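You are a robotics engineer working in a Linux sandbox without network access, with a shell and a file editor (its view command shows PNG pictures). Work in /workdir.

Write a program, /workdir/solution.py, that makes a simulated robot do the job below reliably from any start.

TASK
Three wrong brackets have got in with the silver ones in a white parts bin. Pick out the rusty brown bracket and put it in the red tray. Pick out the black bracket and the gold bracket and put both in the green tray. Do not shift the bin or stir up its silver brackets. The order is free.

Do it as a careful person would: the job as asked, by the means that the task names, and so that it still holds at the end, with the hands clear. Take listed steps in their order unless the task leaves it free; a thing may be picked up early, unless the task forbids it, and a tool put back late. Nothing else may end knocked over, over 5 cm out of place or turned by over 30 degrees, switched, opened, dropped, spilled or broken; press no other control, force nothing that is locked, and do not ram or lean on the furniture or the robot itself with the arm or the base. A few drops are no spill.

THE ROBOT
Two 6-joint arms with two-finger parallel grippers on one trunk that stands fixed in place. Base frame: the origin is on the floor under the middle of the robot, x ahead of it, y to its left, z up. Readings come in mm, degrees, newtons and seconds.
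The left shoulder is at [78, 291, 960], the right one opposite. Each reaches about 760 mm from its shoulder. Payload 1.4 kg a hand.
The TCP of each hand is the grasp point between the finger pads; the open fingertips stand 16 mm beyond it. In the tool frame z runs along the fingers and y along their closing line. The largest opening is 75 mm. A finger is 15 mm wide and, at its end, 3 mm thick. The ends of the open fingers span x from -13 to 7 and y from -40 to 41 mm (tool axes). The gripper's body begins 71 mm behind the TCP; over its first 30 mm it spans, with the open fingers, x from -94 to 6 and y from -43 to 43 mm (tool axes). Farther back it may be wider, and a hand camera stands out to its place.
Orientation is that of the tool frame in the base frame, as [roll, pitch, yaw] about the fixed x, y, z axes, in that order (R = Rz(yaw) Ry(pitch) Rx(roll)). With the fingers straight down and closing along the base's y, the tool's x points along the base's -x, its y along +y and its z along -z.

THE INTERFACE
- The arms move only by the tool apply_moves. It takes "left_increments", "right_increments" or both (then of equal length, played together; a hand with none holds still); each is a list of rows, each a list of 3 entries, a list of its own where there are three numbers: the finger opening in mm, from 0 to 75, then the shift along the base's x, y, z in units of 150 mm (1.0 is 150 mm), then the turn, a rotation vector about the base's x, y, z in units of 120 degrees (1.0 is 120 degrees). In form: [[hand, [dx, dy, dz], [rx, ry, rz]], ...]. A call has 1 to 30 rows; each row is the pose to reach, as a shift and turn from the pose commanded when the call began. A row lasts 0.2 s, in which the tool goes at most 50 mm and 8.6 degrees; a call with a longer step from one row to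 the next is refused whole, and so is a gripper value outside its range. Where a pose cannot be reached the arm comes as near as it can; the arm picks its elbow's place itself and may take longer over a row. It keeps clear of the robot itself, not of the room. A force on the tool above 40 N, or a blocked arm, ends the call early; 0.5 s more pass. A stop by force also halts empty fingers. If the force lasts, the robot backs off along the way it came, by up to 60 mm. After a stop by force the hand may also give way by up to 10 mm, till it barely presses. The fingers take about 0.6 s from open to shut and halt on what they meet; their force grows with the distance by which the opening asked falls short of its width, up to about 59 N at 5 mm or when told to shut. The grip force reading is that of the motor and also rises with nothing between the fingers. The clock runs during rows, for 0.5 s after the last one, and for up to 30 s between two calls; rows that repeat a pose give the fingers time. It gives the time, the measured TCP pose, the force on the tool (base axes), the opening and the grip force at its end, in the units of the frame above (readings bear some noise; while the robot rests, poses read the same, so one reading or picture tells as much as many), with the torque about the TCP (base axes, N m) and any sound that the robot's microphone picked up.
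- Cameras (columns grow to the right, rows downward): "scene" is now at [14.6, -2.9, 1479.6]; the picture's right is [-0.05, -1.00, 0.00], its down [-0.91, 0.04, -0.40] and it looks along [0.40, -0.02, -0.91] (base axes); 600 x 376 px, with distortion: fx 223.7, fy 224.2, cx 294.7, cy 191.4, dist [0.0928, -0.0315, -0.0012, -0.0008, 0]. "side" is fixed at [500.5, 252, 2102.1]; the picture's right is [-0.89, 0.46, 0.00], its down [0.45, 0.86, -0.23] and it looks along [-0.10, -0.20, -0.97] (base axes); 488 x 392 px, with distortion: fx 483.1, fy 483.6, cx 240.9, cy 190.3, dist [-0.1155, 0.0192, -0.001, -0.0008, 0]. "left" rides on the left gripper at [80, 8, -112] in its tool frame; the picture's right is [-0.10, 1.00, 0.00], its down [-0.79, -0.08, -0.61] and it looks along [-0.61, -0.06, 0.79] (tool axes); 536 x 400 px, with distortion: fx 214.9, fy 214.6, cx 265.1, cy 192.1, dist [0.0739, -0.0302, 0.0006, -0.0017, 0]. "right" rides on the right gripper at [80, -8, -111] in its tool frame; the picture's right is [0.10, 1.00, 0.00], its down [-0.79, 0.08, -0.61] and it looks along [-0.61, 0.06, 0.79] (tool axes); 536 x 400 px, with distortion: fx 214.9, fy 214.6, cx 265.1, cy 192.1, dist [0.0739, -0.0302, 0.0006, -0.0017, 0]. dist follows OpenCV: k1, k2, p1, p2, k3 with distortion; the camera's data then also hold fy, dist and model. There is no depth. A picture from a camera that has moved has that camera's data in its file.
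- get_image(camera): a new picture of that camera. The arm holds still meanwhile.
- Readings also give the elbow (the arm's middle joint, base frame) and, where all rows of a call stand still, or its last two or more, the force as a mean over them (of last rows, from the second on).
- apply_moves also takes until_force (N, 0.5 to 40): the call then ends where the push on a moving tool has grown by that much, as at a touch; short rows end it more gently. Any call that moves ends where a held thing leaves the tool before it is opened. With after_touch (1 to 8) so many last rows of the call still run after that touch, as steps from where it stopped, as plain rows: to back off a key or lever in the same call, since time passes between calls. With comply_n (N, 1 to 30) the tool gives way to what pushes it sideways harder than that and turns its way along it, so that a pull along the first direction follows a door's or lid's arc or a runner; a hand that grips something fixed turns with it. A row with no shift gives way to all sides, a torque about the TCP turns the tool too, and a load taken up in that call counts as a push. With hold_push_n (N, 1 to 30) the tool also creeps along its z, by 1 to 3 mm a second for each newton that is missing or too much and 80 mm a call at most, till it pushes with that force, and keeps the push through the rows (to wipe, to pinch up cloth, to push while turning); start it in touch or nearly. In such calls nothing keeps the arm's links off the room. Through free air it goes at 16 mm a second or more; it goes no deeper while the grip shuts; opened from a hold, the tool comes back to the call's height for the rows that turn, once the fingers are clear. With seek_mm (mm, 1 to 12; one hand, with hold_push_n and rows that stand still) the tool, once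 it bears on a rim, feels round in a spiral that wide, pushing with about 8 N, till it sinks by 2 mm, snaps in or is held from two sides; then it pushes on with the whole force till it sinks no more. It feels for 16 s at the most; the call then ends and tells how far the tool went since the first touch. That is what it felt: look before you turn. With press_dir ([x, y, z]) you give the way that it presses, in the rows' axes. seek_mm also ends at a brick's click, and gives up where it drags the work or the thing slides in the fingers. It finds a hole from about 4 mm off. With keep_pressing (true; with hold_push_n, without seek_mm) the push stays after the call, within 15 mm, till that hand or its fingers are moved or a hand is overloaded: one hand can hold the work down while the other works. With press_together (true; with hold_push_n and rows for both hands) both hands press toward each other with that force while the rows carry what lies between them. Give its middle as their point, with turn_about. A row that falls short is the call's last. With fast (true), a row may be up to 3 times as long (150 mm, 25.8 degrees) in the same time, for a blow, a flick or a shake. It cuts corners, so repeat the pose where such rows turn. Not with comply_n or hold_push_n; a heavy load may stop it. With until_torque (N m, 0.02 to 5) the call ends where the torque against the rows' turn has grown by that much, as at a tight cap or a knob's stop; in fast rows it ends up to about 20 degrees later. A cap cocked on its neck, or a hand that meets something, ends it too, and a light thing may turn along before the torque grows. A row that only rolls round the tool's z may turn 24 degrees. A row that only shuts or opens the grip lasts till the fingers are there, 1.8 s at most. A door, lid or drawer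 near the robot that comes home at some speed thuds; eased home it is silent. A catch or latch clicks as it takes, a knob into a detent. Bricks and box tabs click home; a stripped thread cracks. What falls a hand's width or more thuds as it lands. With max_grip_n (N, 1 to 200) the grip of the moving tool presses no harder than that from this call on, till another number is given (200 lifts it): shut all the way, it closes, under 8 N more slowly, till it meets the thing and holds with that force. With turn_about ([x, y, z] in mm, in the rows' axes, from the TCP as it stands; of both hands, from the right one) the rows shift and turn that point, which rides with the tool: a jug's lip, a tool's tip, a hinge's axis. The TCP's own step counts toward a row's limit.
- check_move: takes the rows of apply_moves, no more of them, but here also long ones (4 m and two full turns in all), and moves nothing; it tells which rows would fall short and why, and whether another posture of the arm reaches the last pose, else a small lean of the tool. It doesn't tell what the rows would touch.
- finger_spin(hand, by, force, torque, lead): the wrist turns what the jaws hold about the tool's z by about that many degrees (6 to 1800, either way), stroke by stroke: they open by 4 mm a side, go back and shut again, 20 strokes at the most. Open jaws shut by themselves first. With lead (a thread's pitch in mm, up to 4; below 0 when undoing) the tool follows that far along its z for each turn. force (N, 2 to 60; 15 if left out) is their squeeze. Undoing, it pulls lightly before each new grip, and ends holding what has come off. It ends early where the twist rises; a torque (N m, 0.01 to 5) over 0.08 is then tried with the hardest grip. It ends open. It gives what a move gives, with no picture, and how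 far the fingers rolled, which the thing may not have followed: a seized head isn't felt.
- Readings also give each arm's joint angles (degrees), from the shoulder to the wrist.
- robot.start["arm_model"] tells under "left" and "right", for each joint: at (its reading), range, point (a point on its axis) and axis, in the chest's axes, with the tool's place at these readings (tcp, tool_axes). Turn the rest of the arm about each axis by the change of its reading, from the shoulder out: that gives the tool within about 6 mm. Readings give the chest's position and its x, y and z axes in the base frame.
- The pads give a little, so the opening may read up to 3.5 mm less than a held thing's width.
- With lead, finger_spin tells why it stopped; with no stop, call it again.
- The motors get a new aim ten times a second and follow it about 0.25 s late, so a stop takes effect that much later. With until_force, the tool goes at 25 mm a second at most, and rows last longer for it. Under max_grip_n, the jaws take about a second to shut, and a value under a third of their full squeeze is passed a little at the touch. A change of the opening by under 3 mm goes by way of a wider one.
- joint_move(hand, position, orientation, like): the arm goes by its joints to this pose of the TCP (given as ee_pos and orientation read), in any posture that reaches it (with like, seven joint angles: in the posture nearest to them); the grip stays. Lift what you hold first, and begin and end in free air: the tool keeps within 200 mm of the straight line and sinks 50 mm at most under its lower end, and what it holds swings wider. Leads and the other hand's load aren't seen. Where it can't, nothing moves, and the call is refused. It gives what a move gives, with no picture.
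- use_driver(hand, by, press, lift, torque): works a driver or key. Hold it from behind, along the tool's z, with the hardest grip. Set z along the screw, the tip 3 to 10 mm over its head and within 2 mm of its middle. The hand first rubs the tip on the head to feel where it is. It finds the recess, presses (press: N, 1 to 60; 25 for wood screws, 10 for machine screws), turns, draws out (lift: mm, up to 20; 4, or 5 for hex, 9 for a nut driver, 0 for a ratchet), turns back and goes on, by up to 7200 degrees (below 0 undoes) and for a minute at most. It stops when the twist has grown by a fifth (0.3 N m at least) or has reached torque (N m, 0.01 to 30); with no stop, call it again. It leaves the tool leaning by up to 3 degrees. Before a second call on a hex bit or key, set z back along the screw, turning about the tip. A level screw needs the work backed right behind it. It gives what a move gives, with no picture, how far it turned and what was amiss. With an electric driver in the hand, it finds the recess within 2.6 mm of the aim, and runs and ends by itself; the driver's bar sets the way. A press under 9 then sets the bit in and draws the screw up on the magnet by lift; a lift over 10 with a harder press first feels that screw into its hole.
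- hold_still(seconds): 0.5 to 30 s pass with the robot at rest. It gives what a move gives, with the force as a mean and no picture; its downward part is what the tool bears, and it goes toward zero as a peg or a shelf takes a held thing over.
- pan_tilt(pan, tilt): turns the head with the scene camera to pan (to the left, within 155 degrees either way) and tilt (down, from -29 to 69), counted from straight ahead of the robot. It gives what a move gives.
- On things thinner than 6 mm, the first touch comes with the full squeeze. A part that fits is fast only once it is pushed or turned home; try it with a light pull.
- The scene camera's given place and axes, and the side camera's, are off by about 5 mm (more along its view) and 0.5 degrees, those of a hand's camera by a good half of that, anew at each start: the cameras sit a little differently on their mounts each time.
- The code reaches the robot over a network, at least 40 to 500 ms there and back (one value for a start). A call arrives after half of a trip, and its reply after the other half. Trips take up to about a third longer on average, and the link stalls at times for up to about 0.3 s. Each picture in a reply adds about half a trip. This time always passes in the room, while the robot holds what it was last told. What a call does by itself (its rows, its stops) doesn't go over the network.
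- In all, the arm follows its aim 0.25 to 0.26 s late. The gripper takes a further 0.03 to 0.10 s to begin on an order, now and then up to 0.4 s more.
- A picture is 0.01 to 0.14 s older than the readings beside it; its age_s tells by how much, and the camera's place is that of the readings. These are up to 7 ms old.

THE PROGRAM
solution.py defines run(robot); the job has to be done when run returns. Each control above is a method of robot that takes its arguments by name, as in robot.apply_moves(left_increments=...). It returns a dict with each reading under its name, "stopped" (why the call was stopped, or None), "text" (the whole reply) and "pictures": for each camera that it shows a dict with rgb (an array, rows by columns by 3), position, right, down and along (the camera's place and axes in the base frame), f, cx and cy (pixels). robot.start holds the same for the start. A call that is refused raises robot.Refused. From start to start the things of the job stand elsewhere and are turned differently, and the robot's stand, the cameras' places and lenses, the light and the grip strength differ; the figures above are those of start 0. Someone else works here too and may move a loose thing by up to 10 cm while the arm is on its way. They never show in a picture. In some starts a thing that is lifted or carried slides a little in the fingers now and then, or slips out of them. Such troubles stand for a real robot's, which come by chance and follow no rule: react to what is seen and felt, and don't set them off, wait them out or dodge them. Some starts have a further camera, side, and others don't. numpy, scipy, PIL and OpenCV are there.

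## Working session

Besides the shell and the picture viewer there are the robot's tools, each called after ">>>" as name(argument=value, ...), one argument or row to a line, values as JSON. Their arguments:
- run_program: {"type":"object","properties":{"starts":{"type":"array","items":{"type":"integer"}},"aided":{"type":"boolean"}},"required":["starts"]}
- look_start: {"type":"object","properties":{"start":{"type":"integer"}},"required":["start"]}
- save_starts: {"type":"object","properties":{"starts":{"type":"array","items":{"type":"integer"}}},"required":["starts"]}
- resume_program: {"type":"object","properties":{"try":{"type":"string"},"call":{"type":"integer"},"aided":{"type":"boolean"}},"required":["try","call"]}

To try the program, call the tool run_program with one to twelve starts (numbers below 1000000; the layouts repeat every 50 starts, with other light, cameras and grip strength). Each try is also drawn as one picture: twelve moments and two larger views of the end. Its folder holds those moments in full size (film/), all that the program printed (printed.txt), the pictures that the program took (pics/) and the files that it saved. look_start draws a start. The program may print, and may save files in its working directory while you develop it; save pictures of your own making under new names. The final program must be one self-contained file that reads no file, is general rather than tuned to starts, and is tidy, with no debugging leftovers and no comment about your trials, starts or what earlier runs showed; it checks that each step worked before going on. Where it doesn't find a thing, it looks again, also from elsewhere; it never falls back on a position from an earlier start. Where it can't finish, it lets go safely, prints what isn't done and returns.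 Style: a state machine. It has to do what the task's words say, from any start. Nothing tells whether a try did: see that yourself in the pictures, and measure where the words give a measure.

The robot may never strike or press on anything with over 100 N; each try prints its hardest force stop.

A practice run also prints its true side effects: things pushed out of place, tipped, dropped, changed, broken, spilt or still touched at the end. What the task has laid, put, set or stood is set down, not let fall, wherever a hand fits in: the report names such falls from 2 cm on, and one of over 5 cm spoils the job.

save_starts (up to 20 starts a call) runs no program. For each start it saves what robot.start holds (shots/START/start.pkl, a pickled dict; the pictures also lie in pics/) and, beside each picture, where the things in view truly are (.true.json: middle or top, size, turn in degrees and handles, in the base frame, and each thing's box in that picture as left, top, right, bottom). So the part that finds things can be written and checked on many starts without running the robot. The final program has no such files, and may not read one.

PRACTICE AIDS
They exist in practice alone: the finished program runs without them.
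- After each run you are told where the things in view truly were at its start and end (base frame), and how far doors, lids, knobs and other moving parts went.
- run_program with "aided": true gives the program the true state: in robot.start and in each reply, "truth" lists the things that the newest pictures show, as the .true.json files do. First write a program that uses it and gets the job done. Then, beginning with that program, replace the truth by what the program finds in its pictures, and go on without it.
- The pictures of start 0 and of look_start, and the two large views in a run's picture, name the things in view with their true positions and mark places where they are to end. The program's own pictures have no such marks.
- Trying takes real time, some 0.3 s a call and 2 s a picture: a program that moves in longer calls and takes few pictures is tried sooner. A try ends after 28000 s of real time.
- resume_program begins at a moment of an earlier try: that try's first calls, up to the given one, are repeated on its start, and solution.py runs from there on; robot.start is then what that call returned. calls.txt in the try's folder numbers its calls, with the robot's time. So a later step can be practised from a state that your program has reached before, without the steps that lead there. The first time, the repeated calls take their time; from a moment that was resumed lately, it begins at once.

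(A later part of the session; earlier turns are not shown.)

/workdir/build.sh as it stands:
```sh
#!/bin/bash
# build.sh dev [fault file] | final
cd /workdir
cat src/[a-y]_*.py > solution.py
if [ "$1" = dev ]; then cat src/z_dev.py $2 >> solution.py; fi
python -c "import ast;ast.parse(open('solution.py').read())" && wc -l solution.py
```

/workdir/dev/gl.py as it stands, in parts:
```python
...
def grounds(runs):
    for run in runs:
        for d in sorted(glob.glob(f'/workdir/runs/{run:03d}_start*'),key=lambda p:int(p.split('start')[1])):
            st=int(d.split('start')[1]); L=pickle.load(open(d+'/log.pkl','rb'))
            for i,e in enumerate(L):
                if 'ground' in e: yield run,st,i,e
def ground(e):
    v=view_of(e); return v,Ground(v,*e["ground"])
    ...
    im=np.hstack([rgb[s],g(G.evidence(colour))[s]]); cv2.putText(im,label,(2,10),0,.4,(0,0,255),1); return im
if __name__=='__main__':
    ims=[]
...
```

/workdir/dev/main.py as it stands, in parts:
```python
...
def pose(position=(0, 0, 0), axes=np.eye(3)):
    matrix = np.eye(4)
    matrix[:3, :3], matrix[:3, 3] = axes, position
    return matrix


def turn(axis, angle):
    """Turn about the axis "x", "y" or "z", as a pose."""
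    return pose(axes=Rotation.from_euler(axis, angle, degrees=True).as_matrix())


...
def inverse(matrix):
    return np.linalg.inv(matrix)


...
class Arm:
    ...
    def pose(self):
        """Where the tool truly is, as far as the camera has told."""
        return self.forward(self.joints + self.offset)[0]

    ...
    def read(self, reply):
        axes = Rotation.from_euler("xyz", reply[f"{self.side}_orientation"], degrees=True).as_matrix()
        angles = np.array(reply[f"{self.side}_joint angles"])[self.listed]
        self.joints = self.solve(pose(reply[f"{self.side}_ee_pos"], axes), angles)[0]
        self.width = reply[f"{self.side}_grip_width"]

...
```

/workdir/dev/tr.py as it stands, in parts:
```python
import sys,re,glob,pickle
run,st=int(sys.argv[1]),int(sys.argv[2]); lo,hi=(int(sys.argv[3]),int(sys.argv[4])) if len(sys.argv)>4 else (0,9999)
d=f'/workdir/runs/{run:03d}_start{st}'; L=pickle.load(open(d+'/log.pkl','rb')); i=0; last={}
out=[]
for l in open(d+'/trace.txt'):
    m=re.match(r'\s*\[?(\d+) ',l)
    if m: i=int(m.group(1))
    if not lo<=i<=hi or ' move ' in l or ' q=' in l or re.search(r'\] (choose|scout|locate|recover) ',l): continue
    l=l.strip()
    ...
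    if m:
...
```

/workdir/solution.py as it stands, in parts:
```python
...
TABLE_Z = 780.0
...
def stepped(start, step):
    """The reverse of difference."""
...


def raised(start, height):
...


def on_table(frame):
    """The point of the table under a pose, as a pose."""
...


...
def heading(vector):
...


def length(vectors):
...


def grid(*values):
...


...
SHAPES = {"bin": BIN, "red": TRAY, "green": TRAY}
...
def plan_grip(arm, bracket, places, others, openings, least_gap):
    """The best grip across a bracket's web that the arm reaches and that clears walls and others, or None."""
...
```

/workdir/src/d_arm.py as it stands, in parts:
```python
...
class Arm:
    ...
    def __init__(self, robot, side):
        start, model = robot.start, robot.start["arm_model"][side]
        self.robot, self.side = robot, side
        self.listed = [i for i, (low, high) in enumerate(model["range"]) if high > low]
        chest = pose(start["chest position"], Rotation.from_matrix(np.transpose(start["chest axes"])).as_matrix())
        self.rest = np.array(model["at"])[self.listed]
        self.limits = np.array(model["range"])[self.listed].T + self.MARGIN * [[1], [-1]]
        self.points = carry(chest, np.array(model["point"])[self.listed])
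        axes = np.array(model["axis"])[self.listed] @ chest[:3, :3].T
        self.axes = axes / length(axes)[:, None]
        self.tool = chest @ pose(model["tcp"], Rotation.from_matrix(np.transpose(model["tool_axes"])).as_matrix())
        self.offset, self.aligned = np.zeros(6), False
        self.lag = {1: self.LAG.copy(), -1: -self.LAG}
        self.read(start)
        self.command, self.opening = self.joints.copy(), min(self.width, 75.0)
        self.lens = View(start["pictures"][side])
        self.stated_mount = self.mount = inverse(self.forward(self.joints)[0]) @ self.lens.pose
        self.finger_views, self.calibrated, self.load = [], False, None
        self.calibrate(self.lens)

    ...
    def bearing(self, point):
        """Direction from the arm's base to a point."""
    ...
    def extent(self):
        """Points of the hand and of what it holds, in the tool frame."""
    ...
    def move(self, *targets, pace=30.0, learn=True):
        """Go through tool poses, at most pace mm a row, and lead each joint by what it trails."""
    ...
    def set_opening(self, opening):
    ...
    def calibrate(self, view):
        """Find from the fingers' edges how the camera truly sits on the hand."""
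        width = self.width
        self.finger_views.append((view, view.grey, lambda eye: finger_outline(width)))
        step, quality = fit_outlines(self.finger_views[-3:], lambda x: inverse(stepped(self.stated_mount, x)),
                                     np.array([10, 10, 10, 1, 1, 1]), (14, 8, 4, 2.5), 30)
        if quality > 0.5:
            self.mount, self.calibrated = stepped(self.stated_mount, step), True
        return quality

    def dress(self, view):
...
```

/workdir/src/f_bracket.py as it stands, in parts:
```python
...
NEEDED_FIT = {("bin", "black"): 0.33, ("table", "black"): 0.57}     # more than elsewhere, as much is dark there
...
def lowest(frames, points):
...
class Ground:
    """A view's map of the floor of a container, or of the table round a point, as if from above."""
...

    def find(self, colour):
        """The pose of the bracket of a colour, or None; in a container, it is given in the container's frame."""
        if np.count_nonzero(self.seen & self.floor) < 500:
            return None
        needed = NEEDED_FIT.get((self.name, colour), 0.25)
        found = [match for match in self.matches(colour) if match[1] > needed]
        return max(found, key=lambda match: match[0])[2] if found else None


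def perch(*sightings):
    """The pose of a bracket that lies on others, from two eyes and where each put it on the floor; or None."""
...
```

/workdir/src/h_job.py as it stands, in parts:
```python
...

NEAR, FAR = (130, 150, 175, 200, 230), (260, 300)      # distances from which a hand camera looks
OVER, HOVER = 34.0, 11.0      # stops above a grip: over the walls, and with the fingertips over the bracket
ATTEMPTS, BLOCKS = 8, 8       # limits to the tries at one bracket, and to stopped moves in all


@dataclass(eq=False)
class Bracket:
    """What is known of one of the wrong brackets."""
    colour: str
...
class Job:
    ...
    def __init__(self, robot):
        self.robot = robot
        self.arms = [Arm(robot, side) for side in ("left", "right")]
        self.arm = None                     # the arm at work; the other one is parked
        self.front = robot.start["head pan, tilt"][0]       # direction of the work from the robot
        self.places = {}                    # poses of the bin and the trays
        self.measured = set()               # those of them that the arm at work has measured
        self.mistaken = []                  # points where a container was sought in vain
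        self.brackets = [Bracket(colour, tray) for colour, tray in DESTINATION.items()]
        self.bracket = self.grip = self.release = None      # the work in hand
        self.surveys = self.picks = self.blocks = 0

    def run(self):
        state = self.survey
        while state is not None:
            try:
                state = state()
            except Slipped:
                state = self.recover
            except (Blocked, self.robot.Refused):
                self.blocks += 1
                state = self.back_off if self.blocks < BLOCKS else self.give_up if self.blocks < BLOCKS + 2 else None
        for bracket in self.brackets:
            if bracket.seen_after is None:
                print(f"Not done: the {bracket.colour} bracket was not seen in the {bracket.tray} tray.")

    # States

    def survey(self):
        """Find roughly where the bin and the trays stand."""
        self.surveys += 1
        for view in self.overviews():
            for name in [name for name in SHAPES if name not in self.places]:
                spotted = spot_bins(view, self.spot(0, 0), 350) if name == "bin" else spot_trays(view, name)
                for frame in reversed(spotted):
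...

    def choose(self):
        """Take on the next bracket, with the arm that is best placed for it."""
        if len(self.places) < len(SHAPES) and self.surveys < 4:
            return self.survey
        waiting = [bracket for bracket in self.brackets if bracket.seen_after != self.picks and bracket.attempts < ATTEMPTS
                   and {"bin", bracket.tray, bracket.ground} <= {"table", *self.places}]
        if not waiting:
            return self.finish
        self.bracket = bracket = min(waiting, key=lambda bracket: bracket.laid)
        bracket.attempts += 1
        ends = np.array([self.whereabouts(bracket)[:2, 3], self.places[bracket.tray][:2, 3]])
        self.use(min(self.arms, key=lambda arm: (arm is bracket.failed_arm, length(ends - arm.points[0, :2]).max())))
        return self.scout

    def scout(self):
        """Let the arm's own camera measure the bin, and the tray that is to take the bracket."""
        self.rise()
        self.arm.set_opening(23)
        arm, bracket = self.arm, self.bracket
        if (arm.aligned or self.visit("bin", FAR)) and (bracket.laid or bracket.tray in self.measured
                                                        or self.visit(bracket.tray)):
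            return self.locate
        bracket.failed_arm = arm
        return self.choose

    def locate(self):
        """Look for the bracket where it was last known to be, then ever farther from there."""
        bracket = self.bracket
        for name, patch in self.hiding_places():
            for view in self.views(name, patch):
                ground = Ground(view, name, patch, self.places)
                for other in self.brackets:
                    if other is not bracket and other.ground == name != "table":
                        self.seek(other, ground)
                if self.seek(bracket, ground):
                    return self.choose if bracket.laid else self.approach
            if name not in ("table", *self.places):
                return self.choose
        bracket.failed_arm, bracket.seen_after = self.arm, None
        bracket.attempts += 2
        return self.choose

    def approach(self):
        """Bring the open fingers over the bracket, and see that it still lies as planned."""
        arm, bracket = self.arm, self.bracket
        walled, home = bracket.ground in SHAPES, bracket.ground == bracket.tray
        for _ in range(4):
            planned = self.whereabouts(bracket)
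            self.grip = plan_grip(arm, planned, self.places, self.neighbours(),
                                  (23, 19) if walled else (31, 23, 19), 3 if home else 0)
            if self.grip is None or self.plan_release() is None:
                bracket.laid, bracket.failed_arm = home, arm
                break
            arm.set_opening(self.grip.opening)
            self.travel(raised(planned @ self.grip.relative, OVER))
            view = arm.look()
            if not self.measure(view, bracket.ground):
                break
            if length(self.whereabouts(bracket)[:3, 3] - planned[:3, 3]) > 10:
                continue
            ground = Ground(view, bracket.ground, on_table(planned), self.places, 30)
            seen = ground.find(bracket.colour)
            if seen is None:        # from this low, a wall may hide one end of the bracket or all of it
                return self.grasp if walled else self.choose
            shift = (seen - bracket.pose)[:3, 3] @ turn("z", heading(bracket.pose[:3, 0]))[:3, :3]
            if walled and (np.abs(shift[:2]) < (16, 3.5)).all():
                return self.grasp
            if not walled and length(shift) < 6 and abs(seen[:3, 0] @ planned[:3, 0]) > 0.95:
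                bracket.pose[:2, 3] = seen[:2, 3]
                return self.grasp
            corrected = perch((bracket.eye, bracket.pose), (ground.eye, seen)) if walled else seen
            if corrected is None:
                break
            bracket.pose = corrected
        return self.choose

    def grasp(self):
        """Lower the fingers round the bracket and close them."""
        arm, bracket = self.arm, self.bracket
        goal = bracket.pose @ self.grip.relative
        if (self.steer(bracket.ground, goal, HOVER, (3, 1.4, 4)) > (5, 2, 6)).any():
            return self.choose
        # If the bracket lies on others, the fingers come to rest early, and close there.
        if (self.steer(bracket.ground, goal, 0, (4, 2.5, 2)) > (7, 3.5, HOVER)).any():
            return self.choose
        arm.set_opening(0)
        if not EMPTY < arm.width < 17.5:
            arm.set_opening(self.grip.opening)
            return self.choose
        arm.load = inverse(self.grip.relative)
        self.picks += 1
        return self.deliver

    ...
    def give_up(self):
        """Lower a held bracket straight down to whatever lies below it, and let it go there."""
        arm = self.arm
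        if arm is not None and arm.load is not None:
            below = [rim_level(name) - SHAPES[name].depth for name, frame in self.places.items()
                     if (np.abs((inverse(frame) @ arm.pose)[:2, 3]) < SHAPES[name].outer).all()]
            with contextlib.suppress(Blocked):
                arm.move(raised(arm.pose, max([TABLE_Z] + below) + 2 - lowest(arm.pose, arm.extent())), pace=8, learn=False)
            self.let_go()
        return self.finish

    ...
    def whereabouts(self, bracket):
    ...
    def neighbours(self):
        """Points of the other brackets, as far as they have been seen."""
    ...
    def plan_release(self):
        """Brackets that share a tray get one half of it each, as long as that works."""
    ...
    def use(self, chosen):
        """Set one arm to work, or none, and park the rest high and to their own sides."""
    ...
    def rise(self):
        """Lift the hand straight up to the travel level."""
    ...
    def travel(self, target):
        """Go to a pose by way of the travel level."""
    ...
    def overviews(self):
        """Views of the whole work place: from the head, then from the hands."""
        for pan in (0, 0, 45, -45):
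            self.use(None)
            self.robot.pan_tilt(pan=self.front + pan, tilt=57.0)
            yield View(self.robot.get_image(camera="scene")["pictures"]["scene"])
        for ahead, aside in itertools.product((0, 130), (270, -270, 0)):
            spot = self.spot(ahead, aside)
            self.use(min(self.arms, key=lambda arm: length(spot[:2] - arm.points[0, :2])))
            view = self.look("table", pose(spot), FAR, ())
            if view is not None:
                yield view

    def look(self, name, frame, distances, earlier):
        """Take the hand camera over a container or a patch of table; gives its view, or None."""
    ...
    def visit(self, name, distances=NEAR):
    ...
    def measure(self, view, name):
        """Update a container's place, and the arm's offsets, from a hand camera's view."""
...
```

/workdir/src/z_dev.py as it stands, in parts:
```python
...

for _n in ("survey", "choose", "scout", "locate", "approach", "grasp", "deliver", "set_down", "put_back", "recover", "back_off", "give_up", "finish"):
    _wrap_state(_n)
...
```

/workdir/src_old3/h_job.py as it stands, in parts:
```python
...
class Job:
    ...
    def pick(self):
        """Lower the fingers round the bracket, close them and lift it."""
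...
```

>>> run_program(
  starts=[24,35,36,38,40,41,42,28],
  aided=true,
)

```text
start 24: the program ran to its end; ended at 258 s after 143 calls; force stops 0; side effects: none; picture: runs/018_start24/film.png
truly, at the start (base frame, mm): black bracket middle [426.0, 20.0, 824.0], turned 0.0 degrees; pass tray middle [342.0, 258.0, 794.0], turned -173.0 degrees; yellow zinc bracket middle [426.0, -7.0, 824.0], turned 0.0 degrees; rusty bracket middle [426.0, 47.0, 824.0], turned 0.0 degrees; reject tray middle [566.0, -203.0, 794.0], turned -7.0 degrees; steel bracket middle [474.0, 57.0, 824.0], turned -179.0 degrees; steel bracket middle [474.0, -19.0, 826.0], turned -13.0 degrees; steel bracket middle [473.0, -2.0, 829.0], turned 153.0 degrees; steel bracket middle [472.0, 1.0, 829.0], turned 153.0 degrees; steel bracket middle [478.0, 41.0, 824.0], turned 177.0 degrees; steel bracket middle [477.0, -18.0, 824.0], turned -11.0 degrees; steel bracket middle [467.0, 12.0, 824.0], turned 117.0 degrees; white parts bin middle [450.0, 20.0, 813.0], turned -90.0 degrees; steel bracket middle [475.0, 12.0, 827.0], turned 165.0 degrees; steel bracket middle [485.0, 26.0, 826.0], turned -93.0 degrees; steel bracket middle [492.0, 3.0, 831.0], turned 85.0 degrees
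truly, at the end (base frame, mm): black bracket middle [324.0, 252.0, 788.0], turned 98.0 degrees; pass tray middle [342.0, 258.0, 794.0], turned -173.0 degrees; yellow zinc bracket middle [364.0, 258.0, 788.0], turned -66.0 degrees; rusty bracket middle [566.0, -204.0, 789.0], turned 11.0 degrees; reject tray middle [566.0, -203.0, 794.0], turned -7.0 degrees; steel bracket middle [474.0, 57.0, 824.0], turned -179.0 degrees; steel bracket middle [478.0, 41.0, 824.0], turned 177.0 degrees; steel bracket middle [474.0, -19.0, 826.0], turned -14.0 degrees; steel bracket middle [477.0, -18.0, 824.0], turned -11.0 degrees; steel bracket middle [621.0, 340.0, 783.0], turned 8.0 degrees; white parts bin middle [450.0, 20.0, 813.0], turned -90.0 degrees; steel bracket middle [621.0, 274.0, 784.0], turned -26.0 degrees; steel bracket middle [470.0, 0.0, 829.0], turned 163.0 degrees; steel bracket middle [485.0, 28.0, 826.0], turned -92.0 degrees; steel bracket middle [468.0, 4.0, 829.0], turned 163.0 degrees; steel bracket middle [474.0, 16.0, 827.0], turned 179.0 degrees
truly, parts that move: lamp button slides from 0 (shut) to 2 (open) mm: -0 at the start, -0 to -0 on the way, -0 at the end
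144 calls; {'survey': 1, 'approach': 6, 'grasp': 6, 'deliver': 6, 'recover': 3}

start 35: the program ran to its end; ended at 238 s after 121 calls; force stops 0; side effects: none; picture: runs/018_start35/film.png
truly, at the start (base frame, mm): black bracket middle [426.0, 70.0, 824.0], turned 0.0 degrees; pass tray middle [384.0, 214.0, 794.0], turned -107.0 degrees; yellow zinc bracket middle [426.0, 43.0, 824.0], turned 0.0 degrees; rusty bracket middle [426.0, 97.0, 824.0], turned 0.0 degrees; reject tray middle [428.0, -143.0, 794.0], turned 91.0 degrees; steel bracket middle [474.0, 107.0, 824.0], turned -179.0 degrees; steel bracket middle [478.0, 91.0, 824.0], turned 177.0 degrees; white parts bin middle [450.0, 70.0, 813.0], turned -90.0 degrees; steel bracket middle [467.0, 62.0, 824.0], turned 117.0 degrees; steel bracket middle [475.0, 62.0, 827.0], turned 165.0 degrees; steel bracket middle [485.0, 76.0, 826.0], turned -93.0 degrees; steel bracket middle [473.0, 48.0, 829.0], turned 153.0 degrees; steel bracket middle [474.0, 31.0, 826.0], turned -13.0 degrees; steel bracket middle [492.0, 53.0, 831.0], turned 85.0 degrees; steel bracket middle [621.0, 324.0, 784.0], turned -26.0 degrees
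truly, at the end (base frame, mm): black bracket middle [389.0, 234.0, 788.0], turned -11.0 degrees; pass tray middle [384.0, 214.0, 794.0], turned -107.0 degrees; yellow zinc bracket middle [381.0, 194.0, 788.0], turned -15.0 degrees; rusty bracket middle [428.0, -142.0, 789.0], turned 23.0 degrees; reject tray middle [428.0, -143.0, 794.0], turned 91.0 degrees; steel bracket middle [474.0, 107.0, 824.0], turned -179.0 degrees; steel bracket middle [478.0, 91.0, 824.0], turned 177.0 degrees; white parts bin middle [450.0, 70.0, 813.0], turned -90.0 degrees; steel bracket middle [485.0, 76.0, 826.0], turned -93.0 degrees; steel bracket middle [467.0, 62.0, 824.0], turned 118.0 degrees; steel bracket middle [475.0, 62.0, 827.0], turned 165.0 degrees; steel bracket middle [472.0, 51.0, 829.0], turned 153.0 degrees; steel bracket middle [621.0, 390.0, 783.0], turned 8.0 degrees; steel bracket middle [473.0, 48.0, 829.0], turned 153.0 degrees; steel bracket middle [621.0, 324.0, 784.0], turned -26.0 degrees; steel bracket middle [492.0, 53.0, 831.0], turned 86.0 degrees
truly, parts that move: lamp button slides from 0 (shut) to 2 (open) mm: -0 at the start, -0 to -0 on the way, -0 at the end
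122 calls; {'survey': 1, 'approach': 6, 'grasp': 6, 'deliver': 6, 'recover': 3}

start 36: the program ran to its end; ended at 240 s after 130 calls; force stops 0; side effects: none; picture: runs/018_start36/film.png
truly, at the start (base frame, mm): black bracket middle [426.0, 20.0, 824.0], turned 0.0 degrees; pass tray middle [507.0, 235.0, 794.0], turned 94.0 degrees; yellow zinc bracket middle [426.0, -7.0, 824.0], turned 0.0 degrees; rusty bracket middle [426.0, 47.0, 824.0], turned 0.0 degrees; reject tray middle [392.0, -241.0, 794.0], turned -171.0 degrees; steel bracket middle [474.0, 57.0, 824.0], turned -179.0 degrees; steel bracket middle [478.0, 41.0, 824.0], turned 177.0 degrees; white parts bin middle [450.0, 20.0, 813.0], turned -90.0 degrees; steel bracket middle [467.0, 12.0, 824.0], turned 117.0 degrees; steel bracket middle [475.0, 12.0, 827.0], turned 165.0 degrees; steel bracket middle [472.0, 1.0, 829.0], turned 153.0 degrees; steel bracket middle [485.0, 26.0, 826.0], turned -93.0 degrees; steel bracket middle [473.0, -2.0, 829.0], turned 153.0 degrees; steel bracket middle [492.0, 3.0, 831.0], turned 85.0 degrees; steel bracket middle [474.0, -19.0, 826.0], turned -13.0 degrees; steel bracket middle [621.0, 274.0, 784.0], turned -26.0 degrees
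truly, at the end (base frame, mm): black bracket middle [511.0, 214.0, 788.0], turned -8.0 degrees; pass tray middle [507.0, 235.0, 794.0], turned 94.0 degrees; yellow zinc bracket middle [511.0, 258.0, 789.0], turned 12.0 degrees; rusty bracket middle [393.0, -240.0, 788.0], turned 7.0 degrees; reject tray middle [392.0, -241.0, 794.0], turned -171.0 degrees; steel bracket middle [474.0, 57.0, 824.0], turned -179.0 degrees; steel bracket middle [474.0, -19.0, 826.0], turned -13.0 degrees; steel bracket middle [621.0, 340.0, 783.0], turned 8.0 degrees; steel bracket middle [478.0, 41.0, 824.0], turned 177.0 degrees; steel bracket middle [471.0, -3.0, 832.0], turned 163.0 degrees; steel bracket middle [621.0, 274.0, 784.0], turned -26.0 degrees; steel bracket middle [470.0, 0.0, 831.0], turned 162.0 degrees; white parts bin middle [450.0, 20.0, 813.0], turned -90.0 degrees; steel bracket middle [467.0, 7.0, 825.0], turned 125.0 degrees; steel bracket middle [485.0, 25.0, 826.0], turned -92.0 degrees; steel bracket middle [474.0, 11.0, 828.0], turned 169.0 degrees
truly, parts that move: lamp button slides from 0 (shut) to 2 (open) mm: -0 at the start, -0 to -0 on the way, -0 at the end
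131 calls; {'survey': 1, 'approach': 6, 'grasp': 6, 'deliver': 6, 'recover': 3}

start 38: the program ran to its end; ended at 246 s after 123 calls; force stops 0; side effects: none; picture: runs/018_start38/film.png
truly, at the start (base frame, mm): black bracket middle [376.0, -30.0, 824.0], turned 0.0 degrees; pass tray middle [453.0, 127.0, 794.0], turned 52.0 degrees; yellow zinc bracket middle [376.0, -57.0, 824.0], turned 0.0 degrees; rusty bracket middle [376.0, -3.0, 824.0], turned 0.0 degrees; reject tray middle [495.0, -192.0, 794.0], turned -105.0 degrees; steel bracket middle [424.0, -69.0, 826.0], turned -13.0 degrees; steel bracket middle [423.0, -52.0, 829.0], turned 153.0 degrees; steel bracket middle [427.0, -68.0, 824.0], turned -11.0 degrees; steel bracket middle [422.0, -49.0, 829.0], turned 153.0 degrees; steel bracket middle [417.0, -38.0, 824.0], turned 117.0 degrees; steel bracket middle [425.0, -38.0, 827.0], turned 165.0 degrees; steel bracket middle [442.0, -47.0, 831.0], turned 85.0 degrees; white parts bin middle [400.0, -30.0, 813.0], turned -90.0 degrees; steel bracket middle [424.0, 7.0, 824.0], turned -179.0 degrees; steel bracket middle [435.0, -24.0, 826.0], turned -93.0 degrees; steel bracket middle [428.0, -9.0, 824.0], turned 177.0 degrees
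truly, at the end (base frame, mm): black bracket middle [468.0, 144.0, 788.0], turned -35.0 degrees; pass tray middle [453.0, 127.0, 794.0], turned 52.0 degrees; yellow zinc bracket middle [441.0, 108.0, 788.0], turned -40.0 degrees; rusty bracket middle [497.0, -198.0, 789.0], turned -180.0 degrees; reject tray middle [497.0, -196.0, 794.0], turned -107.0 degrees; steel bracket middle [571.0, 290.0, 783.0], turned 8.0 degrees; steel bracket middle [424.0, -69.0, 826.0], turned -13.0 degrees; steel bracket middle [427.0, -68.0, 824.0], turned -11.0 degrees; steel bracket middle [423.0, -52.0, 829.0], turned 153.0 degrees; steel bracket middle [571.0, 224.0, 784.0], turned -26.0 degrees; steel bracket middle [422.0, -49.0, 829.0], turned 153.0 degrees; pocket tray middle [582.0, 430.0, 784.0], turned -90.0 degrees; steel bracket middle [417.0, -38.0, 824.0], turned 118.0 degrees; steel bracket middle [442.0, -47.0, 831.0], turned 86.0 degrees; steel bracket middle [425.0, -38.0, 827.0], turned 165.0 degrees; lamp button middle [596.0, -476.0, 802.0], slid to -0.0 (shut 0.0, open 2.0)
truly, parts that move: lamp button slides from 0 (shut) to 2 (open) mm: -0 at the start, -0 to -0 on the way, -0 at the end
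124 calls; {'survey': 1, 'approach': 6, 'grasp': 6, 'deliver': 6, 'recover': 3}

start 40: the program ran to its end; ended at 274 s after 127 calls; force stops 0; side effects: none; picture: runs/018_start40/film.png
truly, at the start (base frame, mm): black bracket middle [426.0, 20.0, 824.0], turned 0.0 degrees; pass tray middle [486.0, 214.0, 794.0], turned -38.0 degrees; yellow zinc bracket middle [426.0, -7.0, 824.0], turned 0.0 degrees; rusty bracket middle [426.0, 47.0, 824.0], turned 0.0 degrees; reject tray middle [350.0, -147.0, 794.0], turned -143.0 degrees; steel bracket middle [474.0, 57.0, 824.0], turned -179.0 degrees; steel bracket middle [474.0, -19.0, 826.0], turned -13.0 degrees; steel bracket middle [478.0, 41.0, 824.0], turned 177.0 degrees; steel bracket middle [473.0, -2.0, 829.0], turned 153.0 degrees; steel bracket middle [472.0, 1.0, 829.0], turned 153.0 degrees; steel bracket middle [467.0, 12.0, 824.0], turned 117.0 degrees; white parts bin middle [450.0, 20.0, 813.0], turned -90.0 degrees; steel bracket middle [475.0, 12.0, 827.0], turned 165.0 degrees; steel bracket middle [485.0, 26.0, 826.0], turned -93.0 degrees; steel bracket middle [492.0, 3.0, 831.0], turned 85.0 degrees; steel bracket middle [621.0, 274.0, 784.0], turned -26.0 degrees
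truly, at the end (base frame, mm): black bracket middle [469.0, 227.0, 788.0], turned 50.0 degrees; pass tray middle [486.0, 214.0, 794.0], turned -38.0 degrees; yellow zinc bracket middle [502.0, 202.0, 788.0], turned 49.0 degrees; rusty bracket middle [353.0, -147.0, 788.0], turned 24.0 degrees; reject tray middle [350.0, -147.0, 794.0], turned -143.0 degrees; steel bracket middle [474.0, 57.0, 824.0], turned -179.0 degrees; steel bracket middle [477.0, 41.0, 824.0], turned 177.0 degrees; steel bracket middle [621.0, 340.0, 783.0], turned 8.0 degrees; steel bracket middle [474.0, -19.0, 826.0], turned -13.0 degrees; steel bracket middle [621.0, 274.0, 784.0], turned -26.0 degrees; white parts bin middle [450.0, 20.0, 813.0], turned -90.0 degrees; steel bracket middle [485.0, 26.0, 826.0], turned -93.0 degrees; steel bracket middle [467.0, 12.0, 824.0], turned 118.0 degrees; steel bracket middle [473.0, -2.0, 829.0], turned 153.0 degrees; steel bracket middle [475.0, 12.0, 827.0], turned 165.0 degrees; steel bracket middle [472.0, 1.0, 829.0], turned 153.0 degrees
truly, parts that move: right cupboard left door turns from 0 (shut) to 100 (open) degrees: 0 at the start, 0 to 0 on the way, 0 at the end
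128 calls; {'survey': 1, 'approach': 6, 'grasp': 6, 'deliver': 6, 'recover': 3}

start 41: the program ran to its end; ended at 356 s after 140 calls; force stops 0; side effects: none; picture: runs/018_start41/film.png
truly, at the start (base frame, mm): black bracket middle [476.0, 20.0, 824.0], turned 0.0 degrees; pass tray middle [449.0, 249.0, 794.0], turned 91.0 degrees; yellow zinc bracket middle [476.0, -7.0, 824.0], turned 0.0 degrees; rusty bracket middle [476.0, 47.0, 824.0], turned 0.0 degrees; reject tray middle [398.0, -206.0, 794.0], turned 132.0 degrees; steel bracket middle [524.0, 57.0, 824.0], turned -179.0 degrees; white parts bin middle [500.0, 20.0, 813.0], turned -90.0 degrees; steel bracket middle [528.0, 41.0, 824.0], turned 177.0 degrees; steel bracket middle [524.0, -19.0, 826.0], turned -13.0 degrees; steel bracket middle [517.0, 12.0, 824.0], turned 117.0 degrees; steel bracket middle [525.0, 12.0, 827.0], turned 165.0 degrees; steel bracket middle [523.0, -2.0, 829.0], turned 153.0 degrees; steel bracket middle [522.0, 1.0, 829.0], turned 153.0 degrees; steel bracket middle [535.0, 26.0, 826.0], turned -93.0 degrees; steel bracket middle [542.0, 3.0, 831.0], turned 85.0 degrees
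truly, at the end (base frame, mm): black bracket middle [461.0, 251.0, 789.0], turned 11.0 degrees; pass tray middle [449.0, 249.0, 794.0], turned 91.0 degrees; yellow zinc bracket middle [451.0, 229.0, 788.0], turned -9.0 degrees; rusty bracket middle [405.0, -202.0, 788.0], turned 29.0 degrees; reject tray middle [398.0, -206.0, 794.0], turned 132.0 degrees; steel bracket middle [524.0, 57.0, 824.0], turned -179.0 degrees
truly, parts that move: lamp button slides from 0 (shut) to 2 (open) mm: -0 at the start, -0 to -0 on the way, -0 at the end; right cupboard left door turns from 0 (shut) to 100 (open) degrees: 0 at the start, 0 to 0 on the way, 0 at the end
141 calls; {'survey': 1, 'approach': 6, 'grasp': 5, 'deliver': 5, 'recover': 3}

start 42: the program ran to its end; ended at 228 s after 104 calls; force stops 0; side effects: none; picture: runs/018_start42/film.png
truly, at the start (base frame, mm): black bracket middle [426.0, 20.0, 824.0], turned 0.0 degrees; pass tray middle [390.0, 226.0, 794.0], turned -100.0 degrees; yellow zinc bracket middle [426.0, -7.0, 824.0], turned 0.0 degrees; rusty bracket middle [426.0, 47.0, 824.0], turned 0.0 degrees; reject tray middle [555.0, -195.0, 794.0], turned -66.0 degrees; steel bracket middle [474.0, 57.0, 824.0], turned -179.0 degrees; steel bracket middle [478.0, 41.0, 824.0], turned 177.0 degrees; white parts bin middle [450.0, 20.0, 813.0], turned -90.0 degrees; steel bracket middle [467.0, 12.0, 824.0], turned 117.0 degrees; steel bracket middle [475.0, 12.0, 827.0], turned 165.0 degrees; steel bracket middle [485.0, 26.0, 826.0], turned -93.0 degrees; steel bracket middle [472.0, 1.0, 829.0], turned 153.0 degrees; steel bracket middle [473.0, -2.0, 829.0], turned 153.0 degrees; steel bracket middle [474.0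, -19.0, 826.0], turned -13.0 degrees; steel bracket middle [492.0, 3.0, 831.0], turned 85.0 degrees; steel bracket middle [621.0, 274.0, 784.0], turned -26.0 degrees
truly, at the end (base frame, mm): black bracket middle [386.0, 206.0, 788.0], turned -18.0 degrees; pass tray middle [390.0, 227.0, 794.0], turned -100.0 degrees; yellow zinc bracket middle [401.0, 260.0, 788.0], turned -19.0 degrees; rusty bracket middle [557.0, -194.0, 788.0], turned 12.0 degrees; reject tray middle [555.0, -195.0, 794.0], turned -66.0 degrees; steel bracket middle [474.0, 57.0, 824.0], turned -179.0 degrees; steel bracket middle [621.0, 340.0, 783.0], turned 8.0 degrees; steel bracket middle [478.0, 41.0, 824.0], turned 177.0 degrees; steel bracket middle [621.0, 274.0, 784.0], turned -26.0 degrees; steel bracket middle [474.0, -19.0, 826.0], turned -13.0 degrees; white parts bin middle [450.0, 20.0, 813.0], turned -90.0 degrees; steel bracket middle [485.0, 26.0, 826.0], turned -93.0 degrees; steel bracket middle [467.0, 12.0, 824.0], turned 118.0 degrees; steel bracket middle [475.0, 13.0, 827.0], turned 164.0 degrees; steel bracket middle [473.0, -1.0, 829.0], turned 160.0 degrees; steel bracket middle [472.0, 1.0, 829.0], turned 160.0 degrees
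truly, parts that move: lamp button slides from 0 (shut) to 2 (open) mm: -0 at the start, -0 to -0 on the way, -0 at the end
105 calls; {'survey': 1, 'approach': 6, 'grasp': 5, 'deliver': 5, 'recover': 3}

start 28: the program ran to its end; ended at 454 s after 177 calls; force stops 0; side effects: none; picture: runs/018_start28/film.png
truly, at the start (base frame, mm): black bracket middle [287.0, 315.0, 824.0], turned 45.0 degrees; pass tray middle [136.0, 537.0, 794.0], turned -118.0 degrees; yellow zinc bracket middle [306.0, 296.0, 824.0], turned 45.0 degrees; rusty bracket middle [268.0, 334.0, 824.0], turned 45.0 degrees; reject tray middle [409.0, 93.0, 794.0], turned 132.0 degrees; steel bracket middle [334.0, 334.0, 829.0], turned -162.0 degrees; steel bracket middle [322.0, 339.0, 824.0], turned 162.0 degrees; steel bracket middle [336.0, 333.0, 829.0], turned -162.0 degrees; steel bracket middle [327.0, 345.0, 827.0], turned -150.0 degrees; steel bracket middle [295.0, 376.0, 824.0], turned -134.0 degrees; steel bracket middle [309.0, 366.0, 824.0], turned -138.0 degrees; steel bracket middle [324.0, 361.0, 826.0], turned -48.0 degrees; steel bracket middle [346.0, 350.0, 831.0], turned 130.0 degrees; steel bracket middle [349.0, 322.0, 826.0], turned 32.0 degrees; steel bracket middle [350.0, 325.0, 824.0], turned 34.0 degrees; white parts bin middle [304.0, 332.0, 813.0], turned -45.0 degrees
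truly, at the end (base frame, mm): black bracket middle [125.0, 518.0, 788.0], turned 1.0 degrees; pass tray middle [136.0, 537.0, 794.0], turned -118.0 degrees; yellow zinc bracket middle [147.0, 556.0, 788.0], turned -31.0 degrees; rusty bracket middle [382.0, 200.0, 787.0], turned -109.0 degrees; reject tray middle [409.0, 93.0, 794.0], turned 132.0 degrees; steel bracket middle [295.0, 376.0, 824.0], turned -134.0 degrees; steel bracket middle [309.0, 366.0, 824.0], turned -138.0 degrees; steel bracket middle [325.0, 361.0, 826.0], turned -48.0 degrees; steel bracket middle [327.0, 344.0, 827.0], turned -150.0 degrees; steel bracket middle [246.0, 633.0, 784.0], turned 19.0 degrees; steel bracket middle [322.0, 339.0, 824.0], turned 163.0 degrees; steel bracket middle [346.0, 350.0, 831.0], turned 131.0 degrees; steel bracket middle [334.0, 334.0, 829.0], turned -162.0 degrees; steel bracket middle [336.0, 333.0, 829.0], turned -162.0 degrees; white parts bin middle [304.0, 332.0, 813.0], turned -45.0 degrees; steel bracket middle [349.0, 322.0, 826.0], turned 32.0 degrees
Not done: the rusty bracket was not seen in the red tray.
178 calls; {'survey': 1, 'approach': 12, 'grasp': 5, 'deliver': 5, 'recover': 3}
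```

```bash
cd /workdir/dev; export OMP_NUM_THREADS=1 OPENBLAS_NUM_THREADS=1; python tr.py 18 28 18 70; echo; sed -n '/FAULT drop rusty/,/scout gold/p' ../runs/018_start38/trace.txt | cut -c1-150
```

```text
   19 gold@bin (748, 0.81, [-24.2, -27.2, -21.5], 0, 1.0) T[306.0, 296.0, 824.0] y45.0 t0
   19 black@bin (770, 0.85, [-24.2, -0.2, -21.5], 0, 1.0) T[287.0, 315.0, 824.0] y45.0 t0
   19 rusty@bin (749, 0.81, [-23.5, 26.8, -21.5], -2, 1.0) T[268.0, 334.0, 824.0] y45.0 t0
[20] approach rusty left w=22.3
   21 rusty@bin (710, 0.64, [-24.2, 26.8, -21.5], 0, 1.0)
[22] grasp rusty left w=22.3
steer bin 11.0 True [-1.8 -0.3 -0.5 -0.0  0.2 -0.5]
steer bin 0 True [-0.9 -0.1  0.1  0.1  0.1  0.4]
[27] deliver rusty left w=13.4
FAULT drop rusty row 9 of 22
   30 rusty@table (72, 0.14, [377.2, 192.1, 787.0], 70, 0.0)
   33 gold@bin (768, 0.83, [-24.2, -28.0, -21.5], 0, 1.0)
   33 black@bin (821, 0.89, [-24.2, -0.2, -21.5], 0, 1.0)
   33 rusty@bin None T[382.0, 200.0, 787.0] y-109.0 t90
   35 gold@bin (706, 0.7, [-24.2, -26.5, -21.5], 0, 1.0)
   37 gold@bin (895, 0.83, [-23.5, -27.2, -21.5], 2, 1.0)
   37 black@bin (833, 0.8, [-23.5, -0.2, -21.5], 0, 1.0)
   39 gold@bin (849, 0.8, [-24.2, -27.2, -21.5], 2, 1.0)
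   39 black@bin (906, 0.83, [-24.2, -0.2, -21.5], 0, 1.0)
   56 rusty@table (245, 0.29, [377.7, 191.3, 787.0], -120, 0.0)
[58] approach rusty left w=23.1
   59 rusty@table (101, 0.23, [379.5, 195.3, 787.0], 62, 0.0)
   63 rusty@table (227, 0.36, [378.2, 197.1, 787.0], 66, 0.0)
[65] approach rusty left w=23.2
   66 rusty@table (98, 0.24, [374.7, 194.3, 787.0], -114, 0.0)
   70 rusty@table (179, 0.29, [378.0, 196.1, 787.0], -110, 0.0)

  FAULT drop rusty row 7 of 16 
[22 t=43.0] recover rusty right w=0.1
[23 t=44.5] choose rusty right w=22.9
[23 t=44.5] scout rusty right w=22.9
[23 t=44.5] locate rusty right w=22.9
      23 move right to [ 466.5 -134.6  888.5] err [-0.2 -0.7 -0.0 -0.2 -0.0  0.4] trail [-0.24, 0.69, -0.59, 0.36, -0.39, 0.53]
      rusty in table: [(125, 0.35, [468.1, -111.6, 787.0], -146, 0.0)]
[25 t=47.1] approach rusty right w=22.9
      25 move right to [ 466.9 -115.2  834.6] err [ 0.6  0.5  1.3  0.1 -0.1 -0.1] trail [-0.22, 0.73, 0.35, -0.16, -0.23, 0.22]
      rusty in table: [(223, 0.29, [467.6, -109.9, 784.5], -138, 1.0)]
[27 t=52.8] grasp rusty right w=22.9
      27 move right to [ 466.4 -113.4  811.6] err [-1.6 -0.3 -0.8 -0.3  0.3 -0.2] trail [0.03, 0.62, 0.17, -0.35, 0.03, 0.02]
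    steer table 11.0 True [-1.6 -0.3 -0.8 -0.3  0.3 -0.2]
      28 move right to [ 466.4 -113.4  800.6] err [ 1.4 -0.7  0.0  0.1 -0.1  0.1] trail [-0.06, 0.56, 0.41, -0.19, -0.16, 0.45]
    steer table 0 True [ 1.4 -0.7  0.0  0.1 -0.1  0.1]
[30 t=58.4] deliver rusty right w=13.5
      30 move right to [ 467.6 -113.7  890.7] err [ 0.2 -0.1  0.7  0.1 -0.1  0.1] trail [-0.05, -0.56, -0.52, 0.35, -0.05, 0.4]
      31 move right to [ 498.1 -192.3  841.5] err [ 0.5 -0.0 -0.4  0.0 -0.2  0.0] trail [-0.14, 0.71, 0.06, 0.17, 0.13, 0.37]
      32 move right to [ 498.1 -192.3  841.5] err [-0.9 -0.2 -0.7 -0.1  0.2 -0.1] trail [-0.18, 0.64, -0.65, 0.3, -0.0, 0.24]
    33 red q=0.90 moved [ 0.2 -2.7 -1.4] offset [-0.0 -0.2 -0.1 -0.5 -1.0  0.1] tool [ 498.1 -192.0  842.1]
    steer red 34.0 True [-0.2  3.0  0.6  0.0 -0.1  1.3]
[34 t=66.1] set_down rusty right w=13.5
      34 move right to [ 498.3 -195.0  816.5] err [-1.3  0.3 -1.6 -0.0  0.4 -0.0] trail [-0.21, 0.47, 0.16, -0.21, 0.14, 0.23]
      35 move right to [ 498.3 -195.0  807.5] err [ 0.4  0.2  0.2 -0.1 -0.1 -0.2] trail [-0.2, 0.72, 0.13, 0.07, -0.01, 0.06]
    36 red q=0.93 moved [ 1.2 -0.2 -0.1] offset [-0.0 -0.1 -0.1 -0.8 -0.9  0.1] tool [ 499.9 -194.8  807.3]
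[38 t=71.5] locate rusty right w=23.6
      38 move right to [ 498.8 -194.8  888.9] err [-0.4 -0.6 -0.9 -0.1  0.2 -0.2] trail [-0.14, -0.72, -0.59, 0.25, -0.02, 0.14]
      39 move right to [ 506.7 -196.9  890.1] err [ 0.1  0.2  0.6  0.1  0.0 -0.0] trail [0.11, 0.64, -0.44, 0.18, 0.25, 0.2]
    40 red q=0.79 moved [0.0 0.5 0.5] offset [-0.0 -0.3 -0.2 -0.7 -0.8  0.0] tool [ 506.8 -197.1  892.0]
      rusty in red: [(724, 0.74, [-1.8, 0.5, -19.5], -74, 1.0), (557, 0.61, [-0.2, -4.8, -19.5], 108, 1.0), (424, 0.41, [-4.0, 8.0, -19.5], 108, 1.0)]
[41 t=75.8] choose rusty right w=23.6
      41 move right to [ 271.8 -359.5 1020.0] err [-0.4 -0.3  0.5 -0.7 -1.6  0.1] trail [-0.21, -0.37, 0.15, 0.3, -0.02, 0.28]
[42 t=81.3] scout gold left w=75.0
```

```bash
cd /workdir; python - <<'EOF'
def sub(path, old, new, n=1):
    s=open(path).read(); assert s.count(old)==n,(path,old,s.count(old)); open(path,'w').write(s.replace(old,new))
f='src/f_bracket.py'
sub(f,'def find(self, colour):','def find(self, colour, strictness=1.0):')
sub(f,'needed = NEEDED_FIT.get((self.name, colour), 0.25)','needed = strictness * NEEDED_FIT.get((self.name, colour), 0.25)')
f='src/h_job.py'
sub(f,'''            seen = ground.find(bracket.colour)
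            if seen is None:        # from this low, a wall may hide one end of the bracket or all of it
''','''            # From this low a wall may hide much of the bracket, so behind walls only a clear sight counts.
            seen = ground.find(bracket.colour, 2.4 if walled else 0.5)
            if seen is None:
''')
EOF
cd dev; cat > ev6.py <<'EOF'
from gl import *
from multiprocessing import Pool
REL={'rusty':26.8,'black':-0.2,'gold':-27.2}
def job(a):
    run,st,i,e=a; v,G=ground(e); c=e['found'][0][0]; P=G.find(c,2.4)
    if P is None: return run,st,i,c,None
    errs=[(inverse(turn('z',90*q)@pose((-24.2,REL[c],-21.5)))@P)[:2,3] for q in range(4)]
    return run,st,i,c,min(errs,key=length)
if __name__=='__main__':
    cv2.setNumThreads(1)
    A=[(r,s,i,{k:e[k] if k!='r' else dict(pictures=e['r']['pictures']) for k in ('r','seen','ground','found')}) for r,s,i,e in grounds([12,13,15,17]) if e['ground'][0]=='bin' and e['seen'][-1]['tool'][2,3]<885]
    R=Pool(2).map(job,A,1)
    print(len(R),'none',sum(r[4] is None for r in R))
    E=np.abs([r[4] for r in R if r[4] is not None]); print(np.sort(E,0)[-6:].T)
EOF
export OMP_NUM_THREADS=1 OPENBLAS_NUM_THREADS=1; time python ev6.py
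```

```text
113 none 54
[[ 9.70 11.20 11.20 11.20 11.95 12.70]
 [ 0.05  0.05  0.05  0.30  0.70  0.70]]
real	1m32.736s
user	2m8.050s
sys	0m25.401s
```

```bash
cd /workdir; ./build.sh final; awk 'length>120{print FNR": "length": "$0}' solution.py; python - <<'EOF'
import ast,re,collections
src=open('solution.py').read(); t=ast.parse(src)
names=collections.Counter(re.findall(r'\b\w+\b',src))
defs=set()
for n in ast.walk(t):
    if isinstance(n,(ast.FunctionDef,ast.ClassDef)): defs.add(n.name)
    if isinstance(n,ast.Name) and isinstance(n.ctx,ast.Store): defs.add(n.id)
    if isinstance(n,ast.arg): defs.add(n.arg)
print([d for d in defs if names[d]<2])
st={n.attr for n in ast.walk(t) if isinstance(n,ast.Attribute) and isinstance(n.ctx,ast.Store)}
ld={n.attr for n in ast.walk(t) if isinstance(n,ast.Attribute) and isinstance(n.ctx,ast.Load)}
print(st-ld)
for f in ast.walk(t):
    if isinstance(f,ast.FunctionDef):
        s={n.id for n in ast.walk(f) if isinstance(n,ast.Name) and isinstance(n.ctx,ast.Store)}|{a.arg for a in f.args.args}
        l={n.id for n in ast.walk(f) if isinstance(n,ast.Name) and isinstance(n.ctx,ast.Load)}
        if s-l-{'_','self'}: print(f.name,s-l)
EOF
python -m pyflakes solution.py 2>&1 | head
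```

```text
1289 solution.py
470: 125:         polar = np.array([[length(at[:2] - base), np.radians(self.bearing(at)), at[2]] for at in (first[:3, 3], end[:3, 3])])
667: 121: BRACKET_POINTS = np.concatenate([grid((-17, -11, -5, 0), (-7, 0, 7), (-4.5,)), grid((0, 5, 11, 17), (-7, 0, 7), (4.5,))])
973: 123:         waiting = [bracket for bracket in self.brackets if bracket.seen_after != self.picks and bracket.attempts < ATTEMPTS
1126: 124:                 arm.move(raised(arm.pose, max([TABLE_Z] + below) + 2 - lowest(arm.pose, arm.extent())), pace=8, learn=False)
[]
{'calibrated'}
python3.13: No module named pyflakes
```

```bash
cd /workdir; python - <<'EOF'
def sub(path, old, new, n=1):
    s=open(path).read(); assert s.count(old)==n,(path,old,s.count(old)); open(path,'w').write(s.replace(old,new))
def between(path, a, b, new):
    s=open(path).read(); i=s.index(a); j=s.index(b,i) if b else len(s); open(path,'w').write(s[:i]+new+s[j:])
f='src/d_arm.py'
sub(f,'self.finger_views, self.calibrated, self.load = [], False, None','self.finger_views = []\n        self.load = None        # pose of the held bracket in the tool frame')
sub(f,'''            self.mount, self.calibrated = stepped(self.stated_mount, step), True
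        return quality
''','''            self.mount = stepped(self.stated_mount, step)
''')
sub(f,'''        polar = np.array([[length(at[:2] - base), np.radians(self.bearing(at)), at[2]] for at in (first[:3, 3], end[:3, 3])])
''','''        polar = np.array([[length(point[:2] - base), np.radians(self.bearing(point)), point[2]]
                          for point in (first[:3, 3], end[:3, 3])])
''')
sub('src/f_bracket.py','''(-4.5,)), grid((0, 5''','''(-4.5,)),
                                 grid((0, 5''')
f='src/h_job.py'
between(f,'NEAR, FAR =','@dataclass','''NEAR, FAR = (130, 150, 175, 200, 230), (260, 300)      # distances from which a hand camera looks
OVER, HOVER = 34.0, 11.0        # stops above a grip: over the walls, and with the fingertips over the bracket
OPENINGS = (23, 19)             # of the fingers round a bracket, the roomiest first
ATTEMPTS, AIMS = 8, 4           # limits to the tries at one bracket, and to the approaches within a try
BLOCKS, SURVEYS = 8, 4          # limits to stopped moves and to surveys


''')
between(f,'    def run(self):','    # States','''    def run(self):
        state = self.survey
        while state is not None and self.blocks < BLOCKS + 2:
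            try:
                state = state()
            except Slipped:
                state = self.recover
            except (Blocked, self.robot.Refused):
                self.blocks += 1
                state = self.back_off if self.blocks < BLOCKS else self.give_up
        for bracket in self.brackets:
            if bracket.seen_after is None:
                print(f"Not done: the {bracket.colour} bracket was not seen in the {bracket.tray} tray.")

''')
sub(f,'self.surveys = self.picks = self.blocks = 0','self.surveys = self.aims = self.picks = self.blocks = 0')
between(f,'    def choose(self):','    def scout(self):','''    def choose(self):
        """Take on the next bracket, with the arm that is best placed for it.

        A bracket is done with when it has been seen in its tray since the last pick.
        """
        if len(self.places) < len(SHAPES) and self.surveys < SURVEYS:
            return self.survey
        waiting = [bracket for bracket in self.brackets
                   if bracket.seen_after != self.picks and bracket.attempts < ATTEMPTS
                   and {"bin", bracket.tray, bracket.ground} <= {"table", *self.places}]
        if not waiting:
            return self.finish
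        self.bracket = bracket = min(waiting, key=lambda bracket: bracket.laid)
        bracket.attempts, self.aims = bracket.attempts + 1, 0
        ends = np.array([self.whereabouts(bracket)[:2, 3], self.places[bracket.tray][:2, 3]])
        self.use(min(self.arms, key=lambda arm: (arm is bracket.failed_arm, length(ends - arm.points[0, :2]).max())))
        return self.scout

''')
between(f,'    def scout(self):','    def locate(self):','''    def scout(self):
        """Let the arm's own camera measure the bin, and the tray that is to take the bracket."""
        arm, bracket = self.arm, self.bracket
        self.rise()
        arm.set_opening(OPENINGS[0])
        if arm.aligned or self.visit("bin", FAR):
            if bracket.laid or bracket.tray in self.measured or self.visit(bracket.tray):
                return self.locate
        bracket.failed_arm = arm
        return self.choose

''')
between(f,'    def approach(self):','    def grasp(self):','''    def approach(self):
        """Plan a grip, and bring the open fingers over the bracket.

        One that has fallen into its own tray is taken up to be set down properly, if there is room.
        """
        arm, bracket = self.arm, self.bracket
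        self.aims += 1
        if self.aims > AIMS:
            return self.choose
        planned, home = self.whereabouts(bracket), bracket.ground == bracket.tray
        openings = OPENINGS if bracket.ground in SHAPES else (31, *OPENINGS)
        self.grip = plan_grip(arm, planned, self.places, self.neighbours(), openings, least_gap=3 if home else 0)
        if self.grip is None or self.plan_release() is None:
            bracket.laid, bracket.failed_arm = home, arm
            return self.choose
        arm.set_opening(self.grip.opening)
        self.travel(raised(planned @ self.grip.relative, OVER))
        return self.confirm

    def confirm(self):
        """See from close by that the bracket lies as planned; if not, plan anew."""
        bracket, view = self.bracket, self.arm.look()
        planned, walled = self.whereabouts(bracket), bracket.ground in SHAPES
        if not self.measure(view, bracket.ground):
            return self.choose
        if length(self.whereabouts(bracket)[:3, 3] - planned[:3, 3]) > 10:
            return self.approach
        # From this low a wall may hide much of the bracket, so between walls only a clear sight counts.
        ground = Ground(view, bracket.ground, on_table(planned), self.places, radius=30)
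        seen = ground.find(bracket.colour, strictness=2.4 if walled else 0.5)
        if seen is None:
            return self.grasp if walled else self.choose
        along, across, _ = np.abs((seen - bracket.pose)[:3, 3] @ turn("z", heading(bracket.pose[:3, 0]))[:3, :3])
        if walled and along < 16 and across < 3.5:
            return self.grasp
        if not walled and max(along, across) < 5 and abs(seen[:3, 0] @ planned[:3, 0]) > 0.95:
            bracket.pose[:2, 3] = seen[:2, 3]
            return self.grasp
        corrected = perch((bracket.eye, bracket.pose), (ground.eye, seen)) if walled else seen
        if corrected is None:
            return self.choose
        bracket.pose = corrected
        return self.approach

''')
sub(f,'''            with contextlib.suppress(Blocked):
                arm.move(raised(arm.pose, max([TABLE_Z] + below) + 2 - lowest(arm.pose, arm.extent())), pace=8, learn=False)
''','''            height = lowest(arm.pose, arm.extent()) - max(below, default=TABLE_Z)
            with contextlib.suppress(Blocked):
                arm.move(raised(arm.pose, 2 - height), pace=8, learn=False)
''')
sub('src/z_dev.py','"approach", "grasp", "deliver", "set_down"','"approach", "confirm", "grasp", "deliver", "set_down"')
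EOF
./build.sh final;  awk 'length>120{print FNR": "length": "$0}' solution.py; ./build.sh dev
```

```text
1307 solution.py
1411 solution.py
```

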